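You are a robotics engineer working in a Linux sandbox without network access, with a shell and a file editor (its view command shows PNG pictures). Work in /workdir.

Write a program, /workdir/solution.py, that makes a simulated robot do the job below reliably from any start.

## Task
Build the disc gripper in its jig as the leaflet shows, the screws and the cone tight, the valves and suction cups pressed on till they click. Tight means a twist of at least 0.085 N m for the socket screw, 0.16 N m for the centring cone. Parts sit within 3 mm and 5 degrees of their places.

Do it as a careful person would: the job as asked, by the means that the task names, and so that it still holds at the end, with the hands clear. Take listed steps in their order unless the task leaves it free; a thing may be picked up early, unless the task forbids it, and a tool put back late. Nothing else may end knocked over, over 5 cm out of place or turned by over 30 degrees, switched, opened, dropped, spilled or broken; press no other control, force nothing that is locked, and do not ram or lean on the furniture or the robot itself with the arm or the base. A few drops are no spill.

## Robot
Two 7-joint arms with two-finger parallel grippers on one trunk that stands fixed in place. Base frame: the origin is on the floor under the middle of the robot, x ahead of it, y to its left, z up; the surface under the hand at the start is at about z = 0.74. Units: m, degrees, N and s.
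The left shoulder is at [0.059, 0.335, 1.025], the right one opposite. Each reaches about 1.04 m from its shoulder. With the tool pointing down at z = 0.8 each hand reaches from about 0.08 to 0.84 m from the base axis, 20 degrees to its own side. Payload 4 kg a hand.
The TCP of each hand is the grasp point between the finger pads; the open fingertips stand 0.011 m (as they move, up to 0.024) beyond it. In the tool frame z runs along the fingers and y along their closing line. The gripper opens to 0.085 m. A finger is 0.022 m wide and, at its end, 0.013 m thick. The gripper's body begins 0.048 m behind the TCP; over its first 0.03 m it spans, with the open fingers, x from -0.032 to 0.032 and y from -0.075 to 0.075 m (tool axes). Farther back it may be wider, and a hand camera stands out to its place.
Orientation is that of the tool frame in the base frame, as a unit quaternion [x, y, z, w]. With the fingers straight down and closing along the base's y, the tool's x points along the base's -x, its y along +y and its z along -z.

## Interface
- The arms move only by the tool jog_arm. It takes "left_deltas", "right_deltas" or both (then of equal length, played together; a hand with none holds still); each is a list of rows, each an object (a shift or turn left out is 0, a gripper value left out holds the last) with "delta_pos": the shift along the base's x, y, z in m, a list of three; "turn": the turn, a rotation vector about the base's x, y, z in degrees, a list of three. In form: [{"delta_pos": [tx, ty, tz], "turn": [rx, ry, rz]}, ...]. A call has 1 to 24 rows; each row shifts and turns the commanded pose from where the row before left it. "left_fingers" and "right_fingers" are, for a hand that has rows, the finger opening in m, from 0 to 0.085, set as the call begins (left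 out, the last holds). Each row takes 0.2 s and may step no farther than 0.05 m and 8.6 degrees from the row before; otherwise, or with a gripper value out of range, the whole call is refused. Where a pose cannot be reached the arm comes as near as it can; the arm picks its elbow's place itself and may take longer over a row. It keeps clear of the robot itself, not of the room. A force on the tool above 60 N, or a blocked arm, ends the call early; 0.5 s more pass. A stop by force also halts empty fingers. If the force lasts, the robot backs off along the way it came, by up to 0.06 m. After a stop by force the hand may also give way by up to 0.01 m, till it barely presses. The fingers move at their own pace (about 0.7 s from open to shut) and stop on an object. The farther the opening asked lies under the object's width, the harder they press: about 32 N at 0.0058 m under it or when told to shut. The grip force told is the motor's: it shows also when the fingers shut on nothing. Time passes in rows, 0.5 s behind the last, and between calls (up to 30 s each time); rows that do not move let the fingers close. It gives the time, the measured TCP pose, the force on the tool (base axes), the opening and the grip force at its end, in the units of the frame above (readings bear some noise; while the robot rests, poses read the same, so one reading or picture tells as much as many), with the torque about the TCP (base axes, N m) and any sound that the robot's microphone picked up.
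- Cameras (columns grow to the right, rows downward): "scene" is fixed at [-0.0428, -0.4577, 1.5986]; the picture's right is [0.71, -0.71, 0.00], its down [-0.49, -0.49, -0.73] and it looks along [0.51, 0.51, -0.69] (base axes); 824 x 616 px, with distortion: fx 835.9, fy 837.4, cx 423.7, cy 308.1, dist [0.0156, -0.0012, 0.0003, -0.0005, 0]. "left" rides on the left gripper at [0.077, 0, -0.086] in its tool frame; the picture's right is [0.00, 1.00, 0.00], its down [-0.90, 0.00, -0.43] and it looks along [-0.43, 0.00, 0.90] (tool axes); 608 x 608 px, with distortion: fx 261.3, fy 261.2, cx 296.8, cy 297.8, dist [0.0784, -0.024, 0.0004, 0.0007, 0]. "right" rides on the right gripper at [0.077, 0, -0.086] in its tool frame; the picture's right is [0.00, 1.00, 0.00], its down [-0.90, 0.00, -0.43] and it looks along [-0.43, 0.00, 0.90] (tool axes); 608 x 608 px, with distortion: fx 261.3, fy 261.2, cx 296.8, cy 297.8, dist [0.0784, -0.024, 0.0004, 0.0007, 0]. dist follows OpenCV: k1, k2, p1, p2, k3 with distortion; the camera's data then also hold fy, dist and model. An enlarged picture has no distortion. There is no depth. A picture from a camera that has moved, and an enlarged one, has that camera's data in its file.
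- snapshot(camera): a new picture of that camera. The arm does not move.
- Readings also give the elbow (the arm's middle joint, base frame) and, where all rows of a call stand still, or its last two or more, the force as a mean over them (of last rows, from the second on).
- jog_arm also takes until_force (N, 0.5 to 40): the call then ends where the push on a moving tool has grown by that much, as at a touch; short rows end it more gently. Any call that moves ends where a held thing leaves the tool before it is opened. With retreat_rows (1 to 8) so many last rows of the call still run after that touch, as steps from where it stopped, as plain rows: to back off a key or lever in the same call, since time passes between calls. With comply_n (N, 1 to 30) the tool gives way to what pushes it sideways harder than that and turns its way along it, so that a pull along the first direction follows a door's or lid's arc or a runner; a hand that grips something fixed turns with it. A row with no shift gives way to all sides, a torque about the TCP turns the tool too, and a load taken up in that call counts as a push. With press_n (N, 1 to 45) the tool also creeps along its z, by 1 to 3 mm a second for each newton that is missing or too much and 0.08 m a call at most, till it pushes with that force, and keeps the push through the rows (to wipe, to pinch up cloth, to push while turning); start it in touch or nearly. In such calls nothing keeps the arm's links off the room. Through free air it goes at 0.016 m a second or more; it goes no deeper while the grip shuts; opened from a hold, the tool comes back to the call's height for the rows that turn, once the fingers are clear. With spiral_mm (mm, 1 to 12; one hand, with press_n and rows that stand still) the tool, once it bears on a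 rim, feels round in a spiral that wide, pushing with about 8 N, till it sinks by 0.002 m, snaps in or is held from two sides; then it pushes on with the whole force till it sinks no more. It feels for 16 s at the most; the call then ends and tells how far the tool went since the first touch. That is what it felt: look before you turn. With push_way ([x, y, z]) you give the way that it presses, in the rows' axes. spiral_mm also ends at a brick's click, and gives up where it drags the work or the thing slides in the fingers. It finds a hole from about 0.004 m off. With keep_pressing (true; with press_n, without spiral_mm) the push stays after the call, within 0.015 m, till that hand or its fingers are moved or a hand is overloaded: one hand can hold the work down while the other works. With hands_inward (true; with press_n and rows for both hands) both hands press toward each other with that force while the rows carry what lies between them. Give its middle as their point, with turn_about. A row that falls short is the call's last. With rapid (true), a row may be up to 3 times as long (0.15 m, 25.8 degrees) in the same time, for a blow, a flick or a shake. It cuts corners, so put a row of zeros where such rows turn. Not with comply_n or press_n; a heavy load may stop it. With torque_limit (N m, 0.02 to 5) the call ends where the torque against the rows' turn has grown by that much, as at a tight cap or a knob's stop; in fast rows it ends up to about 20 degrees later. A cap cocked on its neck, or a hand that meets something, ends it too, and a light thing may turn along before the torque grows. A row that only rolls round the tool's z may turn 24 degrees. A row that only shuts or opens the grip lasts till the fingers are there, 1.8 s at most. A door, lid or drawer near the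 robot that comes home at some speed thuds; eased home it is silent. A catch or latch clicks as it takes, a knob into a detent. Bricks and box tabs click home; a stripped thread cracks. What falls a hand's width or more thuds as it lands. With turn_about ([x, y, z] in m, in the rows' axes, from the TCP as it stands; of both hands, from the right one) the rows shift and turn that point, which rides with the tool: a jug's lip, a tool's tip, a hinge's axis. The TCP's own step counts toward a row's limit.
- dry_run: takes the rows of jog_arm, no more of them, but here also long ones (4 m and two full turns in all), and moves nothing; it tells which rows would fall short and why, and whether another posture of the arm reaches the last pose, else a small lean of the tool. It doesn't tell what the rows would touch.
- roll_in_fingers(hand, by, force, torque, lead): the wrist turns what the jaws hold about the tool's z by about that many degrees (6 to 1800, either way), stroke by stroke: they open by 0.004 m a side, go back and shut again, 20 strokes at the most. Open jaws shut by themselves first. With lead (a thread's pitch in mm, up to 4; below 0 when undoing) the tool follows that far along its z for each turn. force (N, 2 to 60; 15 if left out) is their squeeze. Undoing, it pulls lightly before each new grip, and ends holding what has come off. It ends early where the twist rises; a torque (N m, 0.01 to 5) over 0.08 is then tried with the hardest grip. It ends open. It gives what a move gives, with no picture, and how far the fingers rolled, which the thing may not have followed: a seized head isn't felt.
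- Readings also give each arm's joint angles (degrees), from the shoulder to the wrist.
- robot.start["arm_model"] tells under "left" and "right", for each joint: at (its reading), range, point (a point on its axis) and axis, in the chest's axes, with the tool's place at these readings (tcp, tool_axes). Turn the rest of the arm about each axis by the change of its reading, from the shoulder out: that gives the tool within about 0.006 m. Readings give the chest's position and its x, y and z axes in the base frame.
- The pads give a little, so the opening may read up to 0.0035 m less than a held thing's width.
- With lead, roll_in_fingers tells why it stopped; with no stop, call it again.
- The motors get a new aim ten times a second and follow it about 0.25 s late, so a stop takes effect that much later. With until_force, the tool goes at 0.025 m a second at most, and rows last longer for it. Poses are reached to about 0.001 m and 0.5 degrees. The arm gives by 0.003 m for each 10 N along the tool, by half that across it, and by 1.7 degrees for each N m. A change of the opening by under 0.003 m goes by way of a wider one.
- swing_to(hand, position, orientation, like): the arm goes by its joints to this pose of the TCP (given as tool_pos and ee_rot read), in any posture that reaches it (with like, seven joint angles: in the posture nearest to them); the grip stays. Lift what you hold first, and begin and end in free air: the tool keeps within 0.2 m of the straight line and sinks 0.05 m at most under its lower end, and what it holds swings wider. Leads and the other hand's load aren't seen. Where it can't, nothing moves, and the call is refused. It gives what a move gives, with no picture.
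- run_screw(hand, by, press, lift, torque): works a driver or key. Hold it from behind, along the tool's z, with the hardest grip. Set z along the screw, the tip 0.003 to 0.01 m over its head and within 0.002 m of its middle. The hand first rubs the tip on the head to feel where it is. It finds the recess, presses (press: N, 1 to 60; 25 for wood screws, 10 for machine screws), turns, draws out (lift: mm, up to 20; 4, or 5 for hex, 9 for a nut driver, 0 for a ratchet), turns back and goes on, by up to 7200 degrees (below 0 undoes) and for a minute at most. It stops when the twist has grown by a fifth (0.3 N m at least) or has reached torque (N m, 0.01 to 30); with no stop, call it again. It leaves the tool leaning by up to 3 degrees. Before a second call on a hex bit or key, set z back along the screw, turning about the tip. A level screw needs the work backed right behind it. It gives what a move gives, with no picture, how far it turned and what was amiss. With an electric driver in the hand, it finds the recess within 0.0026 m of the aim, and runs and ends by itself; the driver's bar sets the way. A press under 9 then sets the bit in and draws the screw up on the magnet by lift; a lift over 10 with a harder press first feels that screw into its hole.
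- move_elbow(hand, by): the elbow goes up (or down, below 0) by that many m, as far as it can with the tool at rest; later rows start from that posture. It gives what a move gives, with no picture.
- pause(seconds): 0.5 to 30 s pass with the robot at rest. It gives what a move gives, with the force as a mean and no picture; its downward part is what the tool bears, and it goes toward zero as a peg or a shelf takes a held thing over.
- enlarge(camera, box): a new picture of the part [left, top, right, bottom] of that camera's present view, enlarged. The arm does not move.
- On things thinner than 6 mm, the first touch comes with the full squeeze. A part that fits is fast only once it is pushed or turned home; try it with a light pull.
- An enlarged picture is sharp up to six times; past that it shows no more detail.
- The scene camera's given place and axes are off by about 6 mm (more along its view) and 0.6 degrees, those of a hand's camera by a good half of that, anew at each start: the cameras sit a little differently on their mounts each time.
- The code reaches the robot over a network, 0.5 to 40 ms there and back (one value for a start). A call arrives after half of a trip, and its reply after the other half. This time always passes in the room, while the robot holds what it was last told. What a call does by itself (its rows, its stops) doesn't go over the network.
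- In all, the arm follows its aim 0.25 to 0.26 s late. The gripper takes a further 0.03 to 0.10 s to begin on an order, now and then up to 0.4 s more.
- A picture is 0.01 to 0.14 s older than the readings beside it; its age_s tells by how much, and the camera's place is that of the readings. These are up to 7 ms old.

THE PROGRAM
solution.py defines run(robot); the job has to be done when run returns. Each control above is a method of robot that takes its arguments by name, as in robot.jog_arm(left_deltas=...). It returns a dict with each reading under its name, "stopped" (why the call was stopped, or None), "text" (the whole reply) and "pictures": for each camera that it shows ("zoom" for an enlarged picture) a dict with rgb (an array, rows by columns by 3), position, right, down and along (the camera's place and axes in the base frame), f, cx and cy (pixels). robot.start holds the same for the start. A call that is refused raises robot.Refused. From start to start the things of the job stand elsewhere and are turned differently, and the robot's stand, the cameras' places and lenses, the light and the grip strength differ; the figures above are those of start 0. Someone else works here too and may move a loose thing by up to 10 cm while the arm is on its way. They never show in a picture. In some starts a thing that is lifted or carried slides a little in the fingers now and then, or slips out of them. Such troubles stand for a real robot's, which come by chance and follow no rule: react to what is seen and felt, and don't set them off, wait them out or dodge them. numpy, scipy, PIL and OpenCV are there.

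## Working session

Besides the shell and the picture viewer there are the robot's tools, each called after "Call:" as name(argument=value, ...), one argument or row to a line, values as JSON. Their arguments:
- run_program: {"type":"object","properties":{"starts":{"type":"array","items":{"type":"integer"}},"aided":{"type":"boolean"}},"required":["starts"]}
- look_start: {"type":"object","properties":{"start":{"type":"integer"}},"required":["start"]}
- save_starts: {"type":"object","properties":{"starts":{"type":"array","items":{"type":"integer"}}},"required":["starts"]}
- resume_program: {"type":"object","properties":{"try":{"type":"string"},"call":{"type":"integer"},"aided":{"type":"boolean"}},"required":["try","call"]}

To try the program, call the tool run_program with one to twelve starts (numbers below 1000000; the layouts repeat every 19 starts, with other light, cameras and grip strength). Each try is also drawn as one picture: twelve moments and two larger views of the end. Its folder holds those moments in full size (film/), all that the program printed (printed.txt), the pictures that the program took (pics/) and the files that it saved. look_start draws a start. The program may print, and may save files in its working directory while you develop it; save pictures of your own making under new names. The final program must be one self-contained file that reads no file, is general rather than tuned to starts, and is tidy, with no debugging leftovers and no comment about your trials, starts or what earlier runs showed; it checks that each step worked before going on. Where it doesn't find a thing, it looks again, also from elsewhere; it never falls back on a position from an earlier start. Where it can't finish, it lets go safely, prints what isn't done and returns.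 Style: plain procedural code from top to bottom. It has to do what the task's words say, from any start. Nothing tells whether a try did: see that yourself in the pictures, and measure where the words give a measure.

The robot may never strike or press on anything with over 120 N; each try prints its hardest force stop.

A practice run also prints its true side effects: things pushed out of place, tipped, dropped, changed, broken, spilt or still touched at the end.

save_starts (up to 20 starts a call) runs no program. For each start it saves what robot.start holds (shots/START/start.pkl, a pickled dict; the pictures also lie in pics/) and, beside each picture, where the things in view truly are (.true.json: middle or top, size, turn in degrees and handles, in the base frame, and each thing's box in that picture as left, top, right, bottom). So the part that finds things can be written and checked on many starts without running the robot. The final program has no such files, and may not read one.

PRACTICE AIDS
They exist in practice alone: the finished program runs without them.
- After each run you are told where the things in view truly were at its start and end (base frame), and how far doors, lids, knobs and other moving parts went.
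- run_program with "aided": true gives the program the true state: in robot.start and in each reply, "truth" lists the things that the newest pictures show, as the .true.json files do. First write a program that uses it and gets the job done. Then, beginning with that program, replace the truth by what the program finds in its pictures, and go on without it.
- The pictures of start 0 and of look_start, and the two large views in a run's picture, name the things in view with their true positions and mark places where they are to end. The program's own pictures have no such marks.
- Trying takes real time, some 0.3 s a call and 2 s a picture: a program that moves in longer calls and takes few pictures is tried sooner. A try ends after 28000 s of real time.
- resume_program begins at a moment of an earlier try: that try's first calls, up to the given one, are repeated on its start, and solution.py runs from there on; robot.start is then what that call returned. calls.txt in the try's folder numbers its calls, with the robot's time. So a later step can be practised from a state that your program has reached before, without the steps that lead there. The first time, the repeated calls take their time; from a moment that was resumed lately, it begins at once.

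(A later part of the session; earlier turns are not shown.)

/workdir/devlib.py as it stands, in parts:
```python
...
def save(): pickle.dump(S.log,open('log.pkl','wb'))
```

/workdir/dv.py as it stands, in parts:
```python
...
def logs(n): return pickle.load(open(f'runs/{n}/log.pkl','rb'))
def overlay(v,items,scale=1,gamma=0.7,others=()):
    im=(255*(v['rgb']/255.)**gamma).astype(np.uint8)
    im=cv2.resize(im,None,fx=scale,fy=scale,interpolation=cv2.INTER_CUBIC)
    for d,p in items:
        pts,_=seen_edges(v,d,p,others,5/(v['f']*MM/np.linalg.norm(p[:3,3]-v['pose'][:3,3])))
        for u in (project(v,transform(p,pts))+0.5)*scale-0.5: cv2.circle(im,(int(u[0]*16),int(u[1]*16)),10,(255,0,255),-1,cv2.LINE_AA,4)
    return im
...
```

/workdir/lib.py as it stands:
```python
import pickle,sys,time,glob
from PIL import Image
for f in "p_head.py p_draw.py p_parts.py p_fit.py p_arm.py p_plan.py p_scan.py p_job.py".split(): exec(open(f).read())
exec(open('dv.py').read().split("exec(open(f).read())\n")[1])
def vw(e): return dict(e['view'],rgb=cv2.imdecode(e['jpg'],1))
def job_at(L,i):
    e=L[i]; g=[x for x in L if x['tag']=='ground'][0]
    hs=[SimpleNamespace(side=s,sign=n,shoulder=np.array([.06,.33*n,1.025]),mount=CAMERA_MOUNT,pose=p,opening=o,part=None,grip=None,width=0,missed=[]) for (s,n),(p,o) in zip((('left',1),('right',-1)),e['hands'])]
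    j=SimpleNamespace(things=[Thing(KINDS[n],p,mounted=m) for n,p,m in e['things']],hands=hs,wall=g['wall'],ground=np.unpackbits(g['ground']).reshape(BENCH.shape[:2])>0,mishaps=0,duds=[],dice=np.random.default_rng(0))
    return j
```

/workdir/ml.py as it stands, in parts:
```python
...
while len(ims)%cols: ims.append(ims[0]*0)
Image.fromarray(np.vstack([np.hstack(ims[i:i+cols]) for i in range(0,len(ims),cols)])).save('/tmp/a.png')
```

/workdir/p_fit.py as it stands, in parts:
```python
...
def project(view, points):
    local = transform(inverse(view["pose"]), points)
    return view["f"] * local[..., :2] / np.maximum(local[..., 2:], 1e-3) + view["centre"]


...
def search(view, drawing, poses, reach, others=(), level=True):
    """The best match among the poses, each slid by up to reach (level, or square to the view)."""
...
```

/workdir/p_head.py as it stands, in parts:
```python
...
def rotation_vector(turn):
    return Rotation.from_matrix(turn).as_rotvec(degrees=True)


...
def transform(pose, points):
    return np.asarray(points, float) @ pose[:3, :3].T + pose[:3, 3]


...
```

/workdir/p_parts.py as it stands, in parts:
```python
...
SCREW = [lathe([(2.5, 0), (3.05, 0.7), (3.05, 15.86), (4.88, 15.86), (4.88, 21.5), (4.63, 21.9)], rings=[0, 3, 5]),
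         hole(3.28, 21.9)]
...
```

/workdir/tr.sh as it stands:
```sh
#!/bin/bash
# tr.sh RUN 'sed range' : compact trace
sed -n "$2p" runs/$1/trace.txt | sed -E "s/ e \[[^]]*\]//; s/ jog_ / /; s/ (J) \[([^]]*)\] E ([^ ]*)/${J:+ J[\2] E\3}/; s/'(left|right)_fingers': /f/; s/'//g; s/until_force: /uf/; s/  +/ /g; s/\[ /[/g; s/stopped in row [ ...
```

```bash
cd /workdir; t(){ n=$(grep -n "TROUBLE.*$2" runs/039_start$1/trace.txt | sed -n "${4:-1}p" | cut -d: -f1); echo "--- $1 $2"; W=190 ./tr.sh 039_start$1 $((n-$3)),$((n+${5:-0})); }; t 81 "in the way" 6 1 8; t 81 "in the way" 5 5 14; t 84 "block does not" 12 1 0; t 83 "click home" 14 1 16
```

```text
--- 81 in the way
== valve (right, 1.4, 1.4, 0) 1.7
#30 84.8 r {f0.0278} [518.5 100.2 824. ] y0 F [-0.4, -0.2, 0.2] o 0.0277 0.1 
#31 86.0 r {f0.0278} [518.4 100.2 814.1] y0 F [0.4, 0.9, -0.7] o 0.0277 0.1 
 measure valve 12 [-0.6 -0.1 -0.8 0.1 -0.1 -0. ] [517.5 100.1 740. ] 0.99 
#33 87.1 r [517.5 100. 814. ] y0 F [0.6, 0.3, 0.5] o 0.0277 0.2 
#34 89.1 r {uf6} [517.4 100. 788.9] y0 F [-1.3, -0.5, 1.5] o 0.0277 0.0 [TOUCH]
!! TROUBLE the valve is in the way of the fingers
#35 91.1 r [517.5 100.2 834. ] y0 F [0.7, -0.4, -0.5] o 0.0277 0.0 
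#36 95.7 r [399.6 -529.7 980.2] y-75 F [-0.6, 0.4, 0.8] o 0.0277 0.0 
#37 99.5 l [429.2 117. 1095. ] y180 F [-0.2, -0.2, 0.2] o 0.0299 0.0 
 anyhow valve 13 [518. 100.1 752. ] tilt 0 head -158 lv 0.74 area 272 1.2
 scan 14 1.8 + [(valve, 518, 100, 740, 0)] - [] cut 0
== valve (right, 1.2, 1.2, 0) 1.9
#40 109.3 l [400. 530. 980.] y75 F [0.2, 0.2, 0.2] o 0.0299 0.1 
#41 114.0 r {f0.0278} [518. 100.3 814. ] y2 F [-0.7, -0.1, 0.9] o 0.0277 0.0 
--- 81 in the way
#182 375.0 l [400. 530. 980.] y75 F [-0.5, -0.2, -0.9] o 0.0299 0.2 
#183 379.9 r {f0.0278} [517.9 101.8 814. ] y-0 F [0.2, 0.1, 0.7] o 0.0277 0.0 
 measure valve 82 [-0.5 -2.3 0.2 0. -0.1 0. ] [517.5 99.5 740. ] 0.98 
#185 381.0 r [517.5 99.5 814. ] y-0 F [0.1, -0.2, -1.2] o 0.0277 0.1 
#186 383.0 r {uf6} [517.5 99.4 787.7] y-0 F [-0.5, 0.9, 0.4] o 0.0277 0.1 [TOUCH]
!! TROUBLE the valve is in the way of the fingers
#187 384.9 r [517.5 99.1 833.6] y-0 F [-0.4, 0.3, 0.3] o 0.0277 0.0 
#188 389.4 r [400. -530.1 980.7] y-75 F [0.3, -0.3, 0.4] o 0.0277 0.0 
#189 393.3 l [513. 53.5 1095. ] y180 F [-0.4, 1.2, 0.4] o 0.0299 0.1 
 anyhow valve 83 [518.5 99.9 752. ] tilt 0 head 150 lv 0.74 area 244 1.2
 scan 84 1.7 + [(valve, 518, 100, 740, 0)] - [] cut 1
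== valve (right, 1.3, 1.3, 0) 1.7
#192 402.7 l [400. 530. 980.] y75 F [-0.1, 0.0, -0.8] o 0.0299 0.1 
#193 407.4 r {f0.0278} [518.4 99.8 814.1] y0 F [-0.3, -0.3, 0.7] o 0.0277 0.1 
 measure valve 85 [-1.2 0.7 -0.7 0.1 -0. -0. ] [516.9 100.6 740. ] 0.98 
#195 408.5 r [517.1 100.6 814. ] y0 F [-0.5, -0.3, 0.2] o 0.0277 0.1 
#196 410.9 r {uf6} [516.9 100.5 769. ] y0 F [0.4, 1.1, 0.4] o 0.0277 0.1 
#197 412.6 r {uf3} [516.9 100.5 767.7] y0 F [-0.1, 0.2, -0.4] o 0.0277 0.0 [TOUCH]
#198 413.4 r [517.2 101.4 773.1] y-0 F [-0.9, 0.1, -1.6] o 0.0277 0.0 
#199 415.3 r {f0.0} [517.2 101.4 773.1] y-0 F [0.1, -0.3, 0.7] o 0.0142 35.0 
--- 84 block does not
#29 82.2 l {f0.069} [573.6 138.5 826. ] y223 F [-0.1, -0.4, 0.5] o 0.069 0.0 
 measure block 11 [0.5 1. 0.1 -0.1 0. -1.2] [574.1 139.5 740.1] 0.92 
#31 84.7 l [574.1 139.6 826.1] y222 F [-0.3, -0.2, -0.6] o 0.069 0.0 
#32 87.0 l {uf6} [574.2 139.6 781.2] y222 F [0.5, -1.1, -0.1] o 0.069 0.1 
#33 88.7 l {f0.0} [574.2 139.6 781.2] y222 F [-0.8, -0.2, -0.3] o 0.0557 35.9 
#34 90.6 l [574.2 139.7 826.2] y222 F [-0.2, 0.1, -2.5] o 0.0557 35.2 
#35 93.9 l [507.3 -15.1 861. ] y255 F [-0.2, -1.7, -3.0] o 0.0547 33.8 
 grip block 12 [-1.1 -0.1 1.4 0.1 -0.1 3.5] [-1.1 -0.1 42.4] 0.87 
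 measure jig 13 [1.8 2.4 -0.2 0.1 -0. 0. ] [518.1 21.1 740. ] 0.77 
#38 101.0 l [518.2 22.1 831.4] y259 F [0.5, 0.0, -2.4] o 0.0547 33.6 
#39 102.9 l {uf8} [518.2 22. 827.5] y259 F [0.2, 0.3, 0.2] o 0.0547 34.2 [TOUCH]
#40 120.0 l {press_n: 8, spiral_mm: 4} [517.5 22.6 825.1] y259 F [-0.2, -0.8, 5.8] o 0.0547 33.8 [went: [-0.0008, -0.0008, -0.0017]]
!! TROUBLE the block does not go in
--- 83 click home
#564 1556.7 r [532.1 -292.8 813.3] y-135 F [-0.5, -1.0, -0.4] o 0.0245 28.6 
#565 1560.1 r [528.9 -169.4 919.8] y-136 F [0.3, -0.2, 0.0] o 0.0239 28.9 
 grip cup 142 [-0. 0. 3.7 -0. -0.1 -0. ] [1.4 0.1 30.7] 0.95 
 measure plate 143 [0.6 4.8 -1.8 -0.1 0. 0.2] [617.9 -77.1 803.2] 0.82 
#568 1567.1 r [565.1 -129. 883.8] y-136 F [0.1, -0.4, 0.5] o 0.0239 28.4 
 measure plate 144 [1.6 -2.1 1.4 -0.1 0. 0. ] [619.5 -79.1 804.6] 0.89 
#570 1571.3 r [566.7 -131.1 885.2] y-135 F [0.0, -0.4, -0.3] o 0.0239 28.5 
#571 1573.8 r {uf4} [566.8 -131.1 872.3] y-135 F [-0.3, -0.2, 0.5] o 0.0239 28.4 [TOUCH]
#572 1583.4 r {press_n: 8, spiral_mm: 4} [570.7 -128.9 858.4] y-135 F [0.9, -0.3, 1.2] o 0.0239 28.4 [went: [0.0032, 0.0024, -0.0127], it sank and bears again, or is held from two sides; ]
 depth [3.9 2.2 -8.9 -0.5 0.4 0.2]
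#573 1585.5 r {press_n: 12} [571.1 -129. 858. ] y-135 F [-3.0, -1.1, 11.2] o 0.0239 29.0 
#574 1587.7 r {press_n: 20} [571.9 -128.3 855.9] y-135 F [-1.1, -0.8, 18.4] o 0.0239 29.0 
#575 1589.8 r {press_n: 30} [573.2 -127.5 852.5] y-135 F [-6.0, -3.1, 30.3] o 0.0239 29.0 
#576 1591.9 r {press_n: 40} [574.4 -127.9 832.2] y-135 F [-2.8, 0.1, 30.7] o 0.0239 28.9 
!! TROUBLE the cup does not click home
 depth [7.6 3.2 -35.1 -0. -0.6 0. ]
#577 1593.9 r [570.5 -129.1 856.3] y-135 F [0.2, -0.1, 0.3] o 0.0237 28.9 
#578 1600.4 r [527.6 60.1 834.2] y-15 F [0.2, -0.2, 0.1] o 0.0237 29.0 
#579 1601.5 r [527.8 60.1 798.3] y-15 F [0.0, -0.4, -0.6] o 0.0237 28.7 
#580 1605.7 r {uf4} [527.2 60.4 766.8] y-15 F [0.4, 0.9, 0.6] o 0.0237 28.9 
#581 1607.4 r {f0.033} [527.2 60.4 766.8] y-15 F [0.1, 0.2, 0.0] o 0.0329 0.1 
#582 1609.1 r [527.3 60.7 812.1] y-15 F [-0.5, -0.2, -0.2] o 0.0329 0.1 
#583 1613.8 r [399.5 -530. 980. ] y-75 F [0.1, -0.1, 0.1] o 0.0329 0.0 
#584 1617.7 l [441.1 77.1 1095.5] y180 F [-0.5, 0.4, -0.8] o 0.0209 0.0 
 anyhow cup 145 [531.1 59.6 751. ] tilt 0 head -23 lv 0.74 area 1081 1.9
 scan 146 2.6 + [(cup, 531, 60, 740, 0)] - [] cut 0
== cup (right, 12.8, 12.8, 0) 1.7
#587 1625.9 l [400. 530. 980.] y75 F [-0.8, 0.2, 0.0] o 0.0209 0.1 
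#588 1630.7 r {f0.038} [531.2 59.7 814.1] y-105 F [-0.8, -0.3, -0.1] o 0.0386 0.0 
 measure cup 147 [2.3 1. -0.2 -0. 0. -0. ] [533.5 60.7 740. ] 0.96 
#590 1631.9 r [533.5 60.7 814. ] y-105 F [-0.2, 0.0, 0.3] o 0.0386 0.1 
```

```bash
cd /workdir; t(){ n=$(grep -n "TROUBLE.*$2" runs/039_start$1/trace.txt | sed -n "${4:-1}p" | cut -d: -f1); echo "--- $1 $2"; W=190 ./tr.sh 039_start$1 $((n-$3)),$((n+${5:-0})); }; t 85 "screw does not" 11 1 0; t 85 "screw does not" 10 2 0;  t 87 "does not stand" 22 1 14; cat dp.py; python3 dp.py cup 036 039 | cut -c1-600
```

```text
--- 85 screw does not
#107 274.5 r {f0.0} [688.7 -218.8 799.2] y-90 F [-0.3, -0.8, 0.0] o 0.0099 21.8 
#108 276.4 r [688.4 -219.3 844.1] y-90 F [1.0, 0.2, 0.8] o 0.0099 21.8 
#109 283.3 r [591.2 -40.9 895.5] y-235 F [-0.1, 0.1, 0.1] o 0.0099 21.5 
#110 285.4 r [567.9 2.9 891.6] y-270 F [-0.1, 0.4, 0.2] o 0.0099 22.5 
 grip screw 30 [0.1 -0.6 -4.3 2.3 0.4 -0. ] [-3.7 -0.9 36.5] 0.87 
 measure plate 31 [-0.5 -1.3 -0.6 0.1 0. -0.2] [567.3 -30.4 802.3] 0.92 
#113 294.1 r [567.8 -49.5 849.8] y-270 F [-0.1, -0.6, 0.6] o 0.0099 21.3 
 measure plate 32 [1.1 0.1 -0.4 0.1 0.1 0.2] [568.4 -30.2 801.9] 0.91 
#115 299.7 r [569.1 -49.4 849.4] y-270 F [0.2, 0.1, -0.3] o 0.0099 22.1 
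#116 301.3 r {uf4} [569.1 -49.4 844.7] y-270 F [0.5, 0.7, 0.7] o 0.0099 21.0 [TOUCH]
#117 318.4 r {press_n: 8, spiral_mm: 4} [570.5 -46. 836.4] y-270 F [-3.0, -1.7, 8.4] o 0.0097 21.9 [went: [0.0015, 0.0037, -0.0086]]
!! TROUBLE the screw does not go in
--- 85 screw does not
#159 440.7 r {f0.0} [688.9 -257.8 800.7] y-90 F [-0.3, 0.5, -0.8] o 0.0099 22.2 
#160 442.6 r [688.9 -257.6 845.8] y-90 F [-0.6, 0.6, -0.9] o 0.0099 21.9 
#161 445.9 r [569.4 -89.1 894.9] y-90 F [0.2, -0.8, -0.6] o 0.0099 21.9 
 grip screw 42 [-0.3 -0.2 -1.3 1.1 -0.2 -0. ] [1.9 -0.4 39.1] 0.84 
 measure plate 43 [-0.1 -1.7 0.6 0. -0. 0.7] [569. -29. 803.1] 0.83 
#164 451.9 r [568.7 -45.2 854.8] y-89 F [0.8, 1.0, -0.1] o 0.0099 21.6 
 measure plate 44 [-1. 0.2 -0.3 -0.1 0. 0.2] [568. -28.8 802.8] 0.85 
#166 456.8 r [567.7 -44.9 854.4] y-89 F [0.4, -0.1, -0.8] o 0.0099 22.2 
#167 458.3 r {uf4} [567.8 -44.9 848.2] y-89 F [-0.1, 0.3, 1.0] o 0.0099 22.0 [TOUCH]
#168 475.4 r {press_n: 8, spiral_mm: 4} [571.4 -52.1 840.6] y-89 F [-2.6, 0.5, 6.9] o 0.0095 22.1 [went: [0.0041, -0.0046, -0.0085]]
!! TROUBLE the screw does not go in
--- 87 does not stand
#151 480.2 r {uf3} [585.5 -158.3 798.9] y-90 F [-1.3, 0.1, 1.1] o 0.0227 0.7 [TOUCH]
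#152 481.0 r [586.7 -158.2 800.7] y-90 F [0.7, 0.5, 0.6] o 0.0227 0.0 
#153 482.7 r {f0.0} [586.7 -158.2 800.7] y-90 F [-0.2, -0.7, 0.0] o 0.0096 22.9 
#154 484.7 r [587.4 -157.9 845.5] y-90 F [-0.5, -0.2, 0.6] o 0.0096 22.7 
#155 488.0 r [468.7 4.8 891.1] y-90 F [0.3, -0.8, -0.2] o 0.0096 22.5 
 grip screw 40 [0. -0.1 0.5 0.2 -0.3 0. ] [5.3 -0.1 36.1] 0.9 
 measure plate 41 [-0.7 0.7 3.1 0. 0. 0.2] [467.1 71.4 804.4] 0.84 
#158 495.9 r [467.2 55.2 857.9] y-90 F [1.3, 0.4, -0.2] o 0.0096 22.6 
 measure plate 42 [0.4 0.7 -0.5 0. 0. -0.1] [467.5 72.1 803.9] 0.86 
#160 501.5 r [467.6 55.9 857.3] y-90 F [0.0, 0.6, 0.0] o 0.0096 22.6 
#161 503.7 r {uf4} [467.5 56. 846.4] y-90 F [-0.4, -0.6, -0.1] o 0.0096 22.9 [TOUCH]
#162 520.8 r {press_n: 8, spiral_mm: 4} [473.6 53. 836.3] y-90 F [-2.3, 3.3, 8.1] o 0.0096 22.9 [went: [0.0045, -0.0024, -0.0098]]
 depth [6.1 -2.9 -3.1 0.6 0.1 -0. ]
#163 523.0 r {f0.018} [473.6 53. 836.3] y-90 F [-0.5, 0.2, -0.2] o 0.0185 0.1 
#164 524.8 r [471.8 50.7 875.8] y-90 F [-0.7, 0.2, -0.6] o 0.0185 0.0 
 measure screw 43 [0.3 6.3 -1.7 0. 0. -0. ] [467.9 60.5 802.2] 0.63 
#166 528.3 r [471.8 50.7 890.9] y-140 F [0.1, 1.1, -0.2] o 0.0185 0.1 
 measure plate 44 [0.8 -0.4 -1.8 -0. 0. -0.2] [468.3 71.7 802.1] 0.86 
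 measure screw 45 [0.5 8. 1.3 0. -0. 0. ] [468.3 60.3 800.4] 0.38 
#169 536.1 r [471.9 50.6 906. ] y-90 F [-0.5, -0.2, -0.5] o 0.0185 0.0 
 measure plate 46 [-0.5 0.6 0.8 -0.1 0. -0. ] [467.8 72.3 802.9] 0.79 
 measure screw 47 [0.9 5.9 -0.2 -0. -0. 0. ] [467.8 53.3 801.3] 0.34 UNSEEN
!! TROUBLE the screw does not stand where it was put
#172 542.9 r [472. 50.6 951. ] y-90 F [0.0, -0.5, 0.1] o 0.0185 0.0 
#173 546.9 r [400. -530. 980.] y-75 F [0.0, 0.7, 0.6] o 0.0185 0.2 
#174 551.1 l [379.5 70.3 1095. ] y180 F [-0.2, -0.2, 0.6] o 0.0184 0.0 
 scan 48 0.4 + [] - [] cut 0
#176 553.6 l [539.6 70.2 1095. ] y180 F [-0.1, -0.6, 0.8] o 0.0184 0.0 
 scan 49 0.4 + [] - [] cut 0
#178 556.2 l [379.5 230.2 1095. ] y180 F [0.8, 0.2, 1.2] o 0.0184 0.0 
 scan 50 0.4 + [] - [] cut 0
#180 558.7 l [310.1 70.2 1095. ] y180 F [0.6, 0.0, 0.2] o 0.0184 0.0 
 scan 51 0.4 + [] - [] cut 0
#182 563.6 l [400.1 529.9 979.9] y75 F [0.3, -0.4, 0.6] o 0.0184 0.0 
#183 567.5 r [379.6 -89.6 1095. ] y-180 F [-0.5, -0.4, 0.0] o 0.0185 0.0 
 scan 52 0.4 + [] - [] cut 0
== screw (left, 3.6, 3.6, 12) 0.5
# dp.py KIND RUNprefix.. : first touch depth / spiral / final depth
import sys,re,glob
nums=lambda s:[float(x) for x in re.findall(r'-?\d+\.?\d*(?:e-?\d+)?',s)]
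k=sys.argv[1]
for r in sum([sorted(glob.glob(f'runs/{a}*')) for a in sys.argv[2:]],[]):
    try: T=open(r+'/trace.txt').read().split('\n')
    except: continue
    o=[];cur=None
    for i,l in enumerate(T):
        w=l.split()
        if w[:1]==['grip']: cur=w[1]; g=nums(l)[3]; first=None
        if cur!=k: continue
        if l.startswith('#') and 'until_force' in l and first is None: first=nums(l[l.index('}'):])[2]; zt=first; sp=''
        if l.startswith('#'): z=nums(l[l.index('['):])[2]
        if 'spiral' in l: sp='S'
        if w[:1]==['depth'] and first is not None:
            d=nums(l)[2]
            if first!='x': o.append(f"| g{g:+.1f} z{zt:.0f} t{d+zt-z:+.1f}"+(f" S{d:+.1f}" if sp else '')); first='x'
            else: o.append(f"P{d:+.1f}")
        if 'TROUBLE' in l: o.append('!'+w[-1])
    if o: print(r[5:8],r[14:],*o)
036 75 | g-2.9 z861 t+3.0 S+1.2 P+1.2 | g+0.5 z867 t+4.4 S-3.4 P-11.0 | g+0.5 z860 t-1.9 P-4.6 | g-1.9 z862 t+1.0 P-3.1
036 76 | g-0.9 z870 t+8.9 S-3.7 P-3.7 | g-2.8 z862 t+1.9 P-1.3 | g+0.1 z869 t+6.9 S-2.1 P-9.1 | g-1.4 z860 t-1.4 P-6.4
036 77 | g-1.3 z869 t+10.1 S+0.9 P+0.9 | g-0.0 z862 t+0.3 P-5.0 | g-0.6 z862 t-0.5 P-3.2 | g-1.2 z861 t+1.0 P-3.0
036 78 | g-2.5 z862 t+1.5 P-1.6 | g+1.2 z867 t+4.5 S-2.5 P-6.2 | g-0.8 z860 t+0.1 P-1.6 | g-1.3 z860 t+0.0 P-13.9
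036 79 | g-2.4 z870 t+11.5 S+0.0 P-6.9 | g-0.4 z862 t+0.9 P-2.9 | g-2.1 z868 t+8.5 S-2.3 !home P-19.2 | g+0.2 z867 t+4.6 S-1.3 P-1.3 | g-0.4 z861 t+0.9 P-4.2
036 80 | g+1.7 z862 t-0.7 P-9.9 | g-2.4 z859 t+0.8 P-2.1 | g-1.1 z870 t+9.4 S-2.2 P-5.4 | g-0.8 z863 t+0.2 P-3.8
039 81 | g-0.3 z867 t+5.5 S-3.8 P-3.8 | g+0.1 z861 t-0.5 P-2.6 | g-2.2 z862 t+0.6 P-9.3 | g-0.4 z867 t+4.5 S-2.4 P-2.4
039 83 | g+3.7 z872 t+5.0 S-8.9 !home P-35.1 | g-1.8 z867 t+7.1 S-0.3 P-0.3 | g+2.3 z867 t+3.0 S-5.0 P-7.2 | g-1.3 z868 t+8.0 S-2.7 P-41.7 !was | g+1.2 z860 t-4.0 P-5.8
039 84 | g-0.9 z867 t+6.9 S-0.3 P-0.3 | g+0.7 z868 t+5.4 S-4.1 P-4.1 | g-1.7 z862 t+2.1 P-1.7 | g+1.9 z861 t-4.0 P-18.9
039 85 | g-0.8 z866 t+5.2 S-3.8 P-3.8 | g+2.5 z866 t+3.4 S-3.1 P-3.1 | g-0.5 z861 t-1.5 P-3.4 | g+5.1 z871 t+2.2 P-12.6
039 86 | g-3.1 z861 t+0.2 P-12.1 | g-3.0 z860 t+0.5 P-0.9 | g-0.4 z867 t+6.1 S-3.1 P-3.1 | g-1.0 z859 t-1.7 P-8.6
039 87 | g-3.0 z866 t+5.3 S-2.3 P-2.3 | g-4.1 z868 t+11.0 S-0.4 P-3.5 | g-2.4 z863 t+1.8 P-4.3 | g+0.0 z866 t+4.5 S-4.5 P-4.5
039 88 | g-0.4 z862 t+1.0 P-3.7 | g+0.0 z867 t+4.8 S-3.1 P-3.1 | g-2.6 z862 t+2.1 P-0.3 | g-1.0 z862 t+0.5 P-1.6
039 89 | g-1.0 z866 t+3.2 S-5.6 P-5.6 | g+1.9 z871 t+6.0 S-7.3 P-7.3 | g+0.4 z859 t-4.0 P-10.0 | g-0.3 z863 t+0.7 P-1.2
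039 90 | g-2.9 z867 t+7.3 S+0.6 P+0.6 | g-1.1 z859 t-4.0 P-6.4 | g-0.3 z862 t-0.3 P-5.4 | g-3.9 z868 t+10.1 S-2.4 P-7.2
039 91 | g-0.9 z862 t-0.1 P-11.3 | g-0.3 z862 t-0.7 P-7.3 | g-0.6 z862 t-1.0 P-4.4 | g-0.8 z867 t+6.2 S-1.9 P-2.7
039 92 | g-1.4 z862 t+0.6 P-2.9 | g-1.5 z861 t+0.4 P-2.5 | g+0.9 z863 t+0.5 P-3.7 | g+0.7 z858 t-4.0 P-5.8
```

```bash
cd /workdir; t(){ n=$(grep -n "TROUBLE.*$2" runs/039_start$1/trace.txt | sed -n "${4:-1}p" | cut -d: -f1); echo "--- $1 $2"; W=190 ./tr.sh 039_start$1 $((n-$3)),$((n+${5:-0})); }; t 83 "cup is not where" 22 1 8;  python3 dp.py screw 030 031 032 033 034 035 039 | cut -c1-300
```

```text
--- 83 cup is not where
#630 1731.7 r {f0.0} [681.1 -470.6 768.4] y-165 F [0.7, -0.2, -0.1] o 0.0251 29.1 
#631 1733.7 r [681.5 -470.1 813.2] y-165 F [-0.2, -0.1, -0.5] o 0.0251 28.8 
#632 1738.5 r [530.5 -168.1 917.3] y-134 F [-0.2, -0.5, -0.5] o 0.0251 29.1 
 grip cup 156 [0. 0.8 -1.3 -2.8 0. -0. ] [1.4 0.8 26. ] 0.94 
 measure plate 157 [3.2 0.2 -0.1 -0. -0. -0.1] [620.9 -79.8 802.8] 0.78 
#635 1746.2 r [569.3 -132.9 878.7] y-134 F [-0.5, 1.0, 0.4] o 0.0251 28.6 
 measure plate 158 [-0.6 2.4 -0.5 0. -0. 0.2] [620.2 -77.4 802.3] 0.79 
#637 1751.2 r [568.8 -130.7 878.2] y-134 F [-0.6, -0.8, 0.2] o 0.0251 28.9 
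#638 1753.6 r {uf4} [568.9 -130.6 868.1] y-134 F [0.8, -0.1, 0.7] o 0.0251 28.0 [TOUCH]
#639 1760.9 r {press_n: 8, spiral_mm: 4} [564.3 -135.6 857.4] y-134 F [0.7, 0.8, 1.7] o 0.0242 29.0 [went: [-0.0025, -0.0029, -0.0098], it sank and bears again, or is held from two sides; ]
 depth [-4.6 -5. -2.7 -0.4 0.3 -0.1]
#640 1763.0 r {press_n: 12} [566.1 -136.6 854.8] y-135 F [-3.2, -1.4, 13.0] o 0.0242 28.4 
#641 1765.2 r {press_n: 20} [564.1 -137.4 853.8] y-135 F [-5.1, -1.7, 20.9] o 0.0242 28.9 
#642 1767.3 r {press_n: 30} [564.6 -135.8 847.4] y-135 F [-7.5, -4.5, 24.0] o 0.0239 28.5 
#643 1769.4 r {press_n: 40} [565.6 -134.9 818.4] y-135 F [-4.5, 0.2, 22.5] o 0.023 28.4 [heard: snap]
 depth [-3.3 -4.3 -41.7 -0.5 -0.3 -0.2]
#644 1772.0 r {f0.033} [565.6 -134.9 818.4] y-135 F [0.4, 0.0, 0.7] o 0.0327 0.1 
#645 1773.7 r [563.7 -137.6 847.9] y-135 F [1.0, -0.2, -0.4] o 0.0327 0.1 
== cup (right, 9.4, 9.4, 0) 0.2
#646 1775.7 r [565.5 -135.4 900.1] y-135 F [-0.1, 0.2, 0.0] o 0.0327 0.0 
#647 1779.7 r {f0.038} [736.4 -199.9 812.3] y-75 F [0.0, 0.1, -1.1] o 0.0378 0.1 
 measure cup 159 [-3. -0.8 -0.1 -0. 0. 0. ] [736.1 -199.1 740. ] 0.04 UNSEEN
!! TROUBLE the cup is not where it was
#649 1782.5 r [736.4 -199.9 857.4] y-75 F [-0.7, 0.0, 1.1] o 0.0378 0.1 
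#650 1786.8 r [623.7 -187.5 1089.3] y-180 F [-0.4, 0.1, -0.3] o 0.0378 0.0 
 anyhow cup 160 [807.5 -231.3 751. ] tilt 0 head -4 lv 0.74 area 1655 1.0
 scan 161 1.7 + [(cup, 807, -231, 740, 0)] - [] cut 0
== cup (right, 10.9, 10.9, 12) 0.2
#653 1791.9 r {f0.038} [804.9 -232.7 815.1] y-150 F [-0.8, 0.4, -0.3] o 0.0378 0.1 
 measure cup 162 [-0.9 0.3 2.1 -0. 0. 0. ] [805.9 -231.3 740. ] 0.96 
#655 1793.1 r [803.4 -232.7 815.2] y-150 F [0.0, -0.5, 0.0] o 0.0378 0.0 
030 58 | g-0.6 z835 t-1.6 S-2.3 | g-2.4 z837 t+2.5 S+1.9 !fingers P-4.5 !grip !fingers P+0.6
030 59 | g+0.4 z836 t-1.0 S-0.9 | g-1.4 z836 t-0.2 S-0.4 P-3.8 !grip P-4.3 !grip P+0.5
030 60 | g-1.3 z836 t+0.6 S+0.1 | g+1.3 z846 t+8.3 S-1.0 !fingers P-4.0 !grip !fingers P-4.0 !fingers
030 61 | g-1.4 z836 t+0.4 S-0.4 | g-1.2 z837 t+0.9 S+1.6 !fingers P-4.2 !grip P+0.4
030 62 | g-2.0 z836 t-0.1 S-1.7 | g-0.7 z837 t-0.8 S-0.2 P-4.7 !grip P-3.9
030 63 | g-0.7 z835 t-0.8 S-1.0 | g+0.4 z845 t+7.6 S+0.0 !fingers P-1.3
030 64 | g+1.8 z836 t-2.5 S-3.4 | g-0.7 z837 t+0.0 S-0.1 !fingers !fingers P-4.0
030 65 | g-0.1 z846 t+10.1 S-0.3 !in | g-3.5 z848 t+15.6 S+4.8 !was | g+0.1 z846 t+10.1 S-0.4 !fingers P-3.8 !grip !fingers
030 66 | g-0.4 z835 t-1.5 S-1.8 | g+0.3 z847 t+10.2 S+0.1 P-3.1
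035 69 | g-2.9 z844 t+10.9 S+2.9 | g+0.6 z847 t+7.7 S-1.9 P-4.0
035 70 | g-1.9 z834 t+0.2 S+0.7 | g+1.3 z837 t-3.9 S-2.5 P-4.0
035 71 | g-2.3 z835 t-0.1 S-0.3 | g-0.9 z846 t+7.4 S-2.2 !fingers P-4.0
035 72 | g-2.6 z836 t+2.2 S+2.9 | g-4.6 z846 t+10.7 S+1.3 P-4.0 !grip !fingers !fingers !fingers !fingers P-4.0 !grip P-3.9
035 73 | g-0.4 z835 t-2.5 S-2.9 | g-1.0 z837 t-0.3 S+0.1 !fingers !fingers !fingers !fingers P-4.0 !grip P-3.9 !fingers
035 74 | g-0.5 z835 t-2.0 S-1.2 | g+2.0 z847 t+6.5 S-4.1 !fingers !fingers P-1.6 !grip !fingers !fingers P-4.0 !grip P-4.0 !fingers
039 81 | g-1.1 z835 t-1.1 S-2.2 | g+0.1 z847 t+9.9 S-2.0 P-4.0
039 82 | g+1.4 z844 t+7.0 S-1.8 | g-0.3 z844 t+6.9 S-0.3 !seen !seen !seen !seen !seen !seen !seen !seen !seen !seen !seen !seen !seen !seen !seen !seen !seen !seen !seen !seen P-4.0
039 83 | g+0.0 z844 t+6.7 S-3.4 | g-2.1 z836 t-0.8 S-1.2 !fingers P-4.0
039 84 | g-0.0 z835 t-1.5 S-1.4 | g+1.7 z846 t+6.7 S-2.9 !fingers !fingers P-4.0 !grip P-4.0
039 85 !in | g-4.3 z845 t+13.3 S+5.0 | g+1.7 z847 t+9.2 S-3.8 !in | g-1.3 z848 t+11.7 S+4.1 !fingers | g+0.9 z835 t-4.0 S-3.6 !fingers !fingers P-4.1 !grip P-3.9
039 86 | g-0.9 z845 t+9.2 S-0.3 | g+0.7 z847 t+8.5 S-1.8 P-4.0
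039 87 !fingers | g+0.4 z835 t-0.3 S-0.3 | g+0.5 z846 t+7.0 S-3.1 !put !it !it !it !it !it !it !it !it !it !it !it !it !it !it !it !it !it !fingers | g-2.7 z837 t+1.7 S-1.5 !fingers !fingers P-4.0
039 88 | g-3.1 z834 t+0.2 S+1.6 | g-1.0 z836 t-1.1 S+0.0 P-4.0
039 89 | g-1.4 z836 t-0.8 S-1.3 | g-0.5 z846 t+5.9 S-3.2 P-3.9
039 90 !fingers | g+0.9 z846 t+9.6 S-1.5 | g-1.9 z838 t+1.7 S+1.2 P-1.1
039 91 | g-1.2 z836 t-0.4 S-1.5 | g-1.2 z837 t-0.2 S+0.8 P-4.0
039 92 | g-0.6 z847 t+12.5 S+3.0 | g-2.1 z846 t+9.8 S-0.8 P-4.0
```

```bash
cd /workdir; cat > off.py <<'E'
import sys,re,glob,numpy as np
nums=lambda s:[float(x) for x in re.findall(r'-?\d+\.?\d*(?:e-?\d+)?',s)]
D={}
for r in sum([sorted(glob.glob(f'runs/{a}*')) for a in sys.argv[1:]],[]):
    try: T=open(r+'/trace.txt').read().split('\n')
    except: continue
    cur=None
    for i,l in enumerate(T):
        w=l.split()
        if w[:1]==['grip']: cur=w[1]; G=nums(l)[1:7]; zt=None; went=None; M=[]
        if not cur: continue
        if w[:2]==['measure','plate']: M.append(nums(l)[1:10])
        if l.startswith('#') and 'until_force' in l and zt is None: zt=nums(l[l.index('}'):])[2]; yaw=float(re.search(r' y(-?\d+) ',l).group(1)); side=w[2]
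        if 'spiral' in l and 'first touch' in l: went=np.array(nums(l[l.index('first touch'):])[:3])*1e3
        if w[:1]==['depth'] and zt is not None:
            a=np.radians(yaw); X=-np.array([np.cos(a),np.sin(a)]); Y=np.array([-np.sin(a),np.cos(a)])
            rim=went is not None and went[2]<-3.5
            o=went[:2] if rim else np.zeros(2)
            D.setdefault(cur,[]).append((G[2],G[1],zt,rim,o@X,o@Y,M[-1][8] if M else 0,int(r[5:8])*1000+int(r[14:]),side=='l')); cur=None
for k in ('screw','valve','cup'):
    A=np.array(D[k]); R=A[A[:,3]>0]; print(k,len(A),'rim',len(R),'g',A[:,0].mean().round(1),A[:,0].std().round(1),'| rim off mean',R[:,4:6].mean(0).round(1),'sd',R[:,4:6].std(0).round(1))
    for nm,c in (('x',4),('y',5)):
        F=np.c_[np.ones(len(A)),A[:,0],A[:,1],A[:,6]-803]; b,res=np.linalg.lstsq(F,A[:,c],rcond=None)[:2]; se=np.sqrt(res[0]/len(A)*np.diag(np.linalg.inv(F.T@F)))
        print('  ',nm,'= 1,gz,gy,platez',b.round(2),'+-',se.round(2))
    print('   touch z vs g',np.polyfit(R[:,0],R[:,2],1).round(2),R[:,2].std().round(1))
    print('  ',*[f"{a[0]:.0f}:{a[4]:.1f},{a[5]:.1f}" for a in R[np.argsort(R[:,0])]])
E
python3 off.py 026 027 028 029 030 035 039
```

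```text
screw 76 rim 28 g -0.8 1.4 | rim off mean [-1.2  0. ] sd [2.4 2.2]
   x = 1,gz,gy,platez [-0.83 -0.47  0.07 -0.26] +- [0.19 0.11 0.27 0.18]
   y = 1,gz,gy,platez [ 0.05  0.02  0.16 -0.08] +- [0.18 0.11 0.25 0.16]
   touch z vs g [3.0000e-02 8.4622e+02] 1.0
   -5:0.6,-4.7 -4:-3.7,-1.5 -4:3.8,0.7 -3:2.7,1.8 -3:2.2,-0.1 -2:2.1,2.9 -1:-4.7,4.0 -1:-3.2,-1.0 -1:-0.9,-2.4 -1:3.1,0.7 -0:-2.3,-1.1 -0:-2.2,-1.1 -0:-3.3,2.7 -0:-1.2,0.9 0:0.9,0.1 0:1.8,-0.9 0:-0.9,2.7 0:-0.1,1.6 0:-0.9,-0.5 0:-2.4,4.5 1:-3.0,-0.8 1:-3.5,-2.4 1:-0.1,-0.8 1:-3.2,1.3 1:-3.6,-2.2 2:-3.8,-4.0 2:-3.1,1.3 2:-3.8,-0.4
valve 124 rim 25 g 0.5 1.8 | rim off mean [-0.  0.] sd [1.2 0.9]
   x = 1,gz,gy,platez [ 0.04 -0.09 -0.94 -0.  ] +- [0.05 0.02 0.63 0.05]
   y = 1,gz,gy,platez [ 0.   -0.02 -0.65  0.05] +- [0.04 0.02 0.49 0.04]
   touch z vs g [2.1000e-01 8.4747e+02] 0.9
   -3:2.8,0.6 -2:0.5,0.4 -2:0.5,0.0 -2:1.0,-0.3 -2:0.8,-1.1 -1:0.5,-0.0 -1:0.4,0.0 -1:0.6,-0.6 -1:0.9,1.3 -0:0.0,-0.3 -0:-0.2,0.9 0:0.6,-0.7 0:-0.5,0.4 0:1.0,-0.6 1:-1.0,-0.2 1:-1.2,-1.0 1:-0.2,-0.2 1:-0.0,0.4 1:-2.0,1.4 2:0.7,2.5 2:0.0,-0.3 3:-3.2,-0.8 3:-1.3,-1.2 3:0.5,0.2 4:-1.6,-0.9
cup 107 rim 15 g -0.4 1.7 | rim off mean [-1.5 -0. ] sd [1.9 0.9]
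   x = 1,gz,gy,platez [-0.26  0.06 -0.56  0.25] +- [0.09 0.05 0.34 0.09]
   y = 1,gz,gy,platez [-0.01  0.01  0.27  0.01] +- [0.04 0.02 0.14 0.04]
   touch z vs g [3.5000e-01 8.6871e+02] 1.7
   -4:-1.0,0.7 -4:-2.1,-2.4 -3:-1.3,-0.2 -1:-3.8,0.2 -1:0.3,0.6 -1:-4.2,0.6 -1:-1.3,0.1 -0:-3.0,1.6 -0:-0.8,-0.4 0:-1.9,-0.9 1:-2.2,0.6 2:0.1,-1.1 2:-3.5,-0.9 2:-2.2,0.5 4:4.0,0.6
```

```bash
cd /workdir; cat >> off.py <<'E'
from scipy.optimize import minimize
from scipy.stats import norm
for k in ('screw','valve','cup'):
    A=np.array(D[k]); A=A[A[:,0]<3.5]; rim=A[:,3]>0
    def nll(p):
        a,b,s,c,sw=p[0],p[1],abs(p[2]),abs(p[3]),abs(p[4]); m=a+b*A[:,0]; X=np.arange(-8,8,.1)+.05
        P=norm.pdf(X[None],m[:,None],s)*.1; inside=1/(1+np.exp((np.abs(X)-c)/.25))
        like=np.where(rim,(P*(1-inside)*norm.pdf(A[:,4,None],X[None],sw)).sum(1),(P*inside).sum(1))
        return -np.log(like+.003).sum()
    r=minimize(nll,[0,-.3,1,1,1.2],method='Nelder-Mead',options=dict(maxiter=3000)); print(k,'a,b,sigma,capture,went noise',r.x.round(2),round(r.fun,1))
    for b in (0,-.3,-.6):
        q=minimize(lambda p:nll([p[0],b,*p[1:]]),[0,1,1,1.2],method='Nelder-Mead'); print('    b',b,q.x.round(2),round(q.fun,1))
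E
python3 off.py 026 027 028 029 030 035 039 | tail -12; grep -h "grip \(valve\|cup\|spring\|screw\)" runs/0{26,27,28,29,30,35,36,39}*/trace.txt | python3 -c "
import sys,re,numpy as np
g=np.array([[float(x) for x in re.findall(r'-?\d+\.?\d*',l)][3] for l in sys.stdin]); print(len(g),np.histogram(g,np.arange(-6,12))[0],np.sort(g)[-25:])"
```

```text
screw a,b,sigma,capture,went noise [-1.2  -0.77  0.85  1.54  1.31] 97.8
    b 0 [-0.52  1.55  1.6   1.08] 109.2
    b -0.3 [-0.76  1.31  1.52  1.11] 103.0
    b -0.6 [-1.02  0.76  1.33  1.49] 98.6
valve a,b,sigma,capture,went noise [ 0.13 -0.13  0.37  0.8   0.27] 87.7
    b 0 [0.1  0.4  0.8  0.26] 91.2
    b -0.3 [0.15 0.34 0.9  0.77] 88.4
    b -0.6 [0.26 0.53 1.37 1.02] 98.3
cup a,b,sigma,capture,went noise [-1.29  0.01  0.51  2.1   1.19] 62.6
    b 0 [-1.87  0.14  2.4   1.24] 62.6
    b -0.3 [-0.86  0.96  2.14  1.26] 67.3
    b -0.6 [-0.72  1.09  2.51  2.35] 72.1
533 [  0   6  14  32  73 131 133  72  42  12   7   4   2   1   0   0   1] [ 3.1  3.1  3.1  3.2  3.2  3.2  3.3  3.4  3.7  4.1  4.3  4.4  4.5  4.5
  4.6  4.7  5.   5.1  5.4  5.6  6.4  6.5  7.2 10.7 13.4]
```

```bash
cd /workdir; cat > /tmp/t.py <<'E'
exec(open('lib.py').read())
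ims=[]
for r in ['039_start85','039_start86','039_start88','039_start92']:
    L=logs(r); e=[x for x in L if x['tag']=='g screw'][0]; v=vw(e); p=e['pose']
    c=project(v,transform(p,[0,0,.011])).astype(int); cut=lambda im:cv2.resize(np.pad(im,((200,200),(200,200),(0,0)))[c[1]+70:c[1]+330,c[0]+90:c[0]+310],None,fx=2,fy=2,interpolation=cv2.INTER_CUBIC)
    g=dict(v,rgb=(255*(v['rgb']/255)**.6).astype(np.uint8))
    ims.append(np.vstack([cut(g['rgb']),cut(overlay(g,[(SCREW,p)]))])); print(np.round(p[:3,3]*1e3,1),np.round(rotation_vector(p[:3,:3]@e['guess'][:3,:3].T),1),np.round(e['guess'][:3,3]*1e3,1))
Image.fromarray(np.hstack(ims)).save('/tmp/a.png')
E
python3 /tmp/t.py
```

```text
[-3.7 -0.9 36.5] [ 2.3  0.4 -0. ] [ 0.   0.  35.5]
[-0.4 -0.3 35.1] [ 1.  -0.3 -0. ] [ 0.  -0.  35.5]
[-2.1  0.3 35.5] [-0.9  0.2  0. ] [ 0.   0.  35.5]
[-2.   0.  37.6] [-0.1 -0.2  0. ] [ 0.  -0.  35.5]
```

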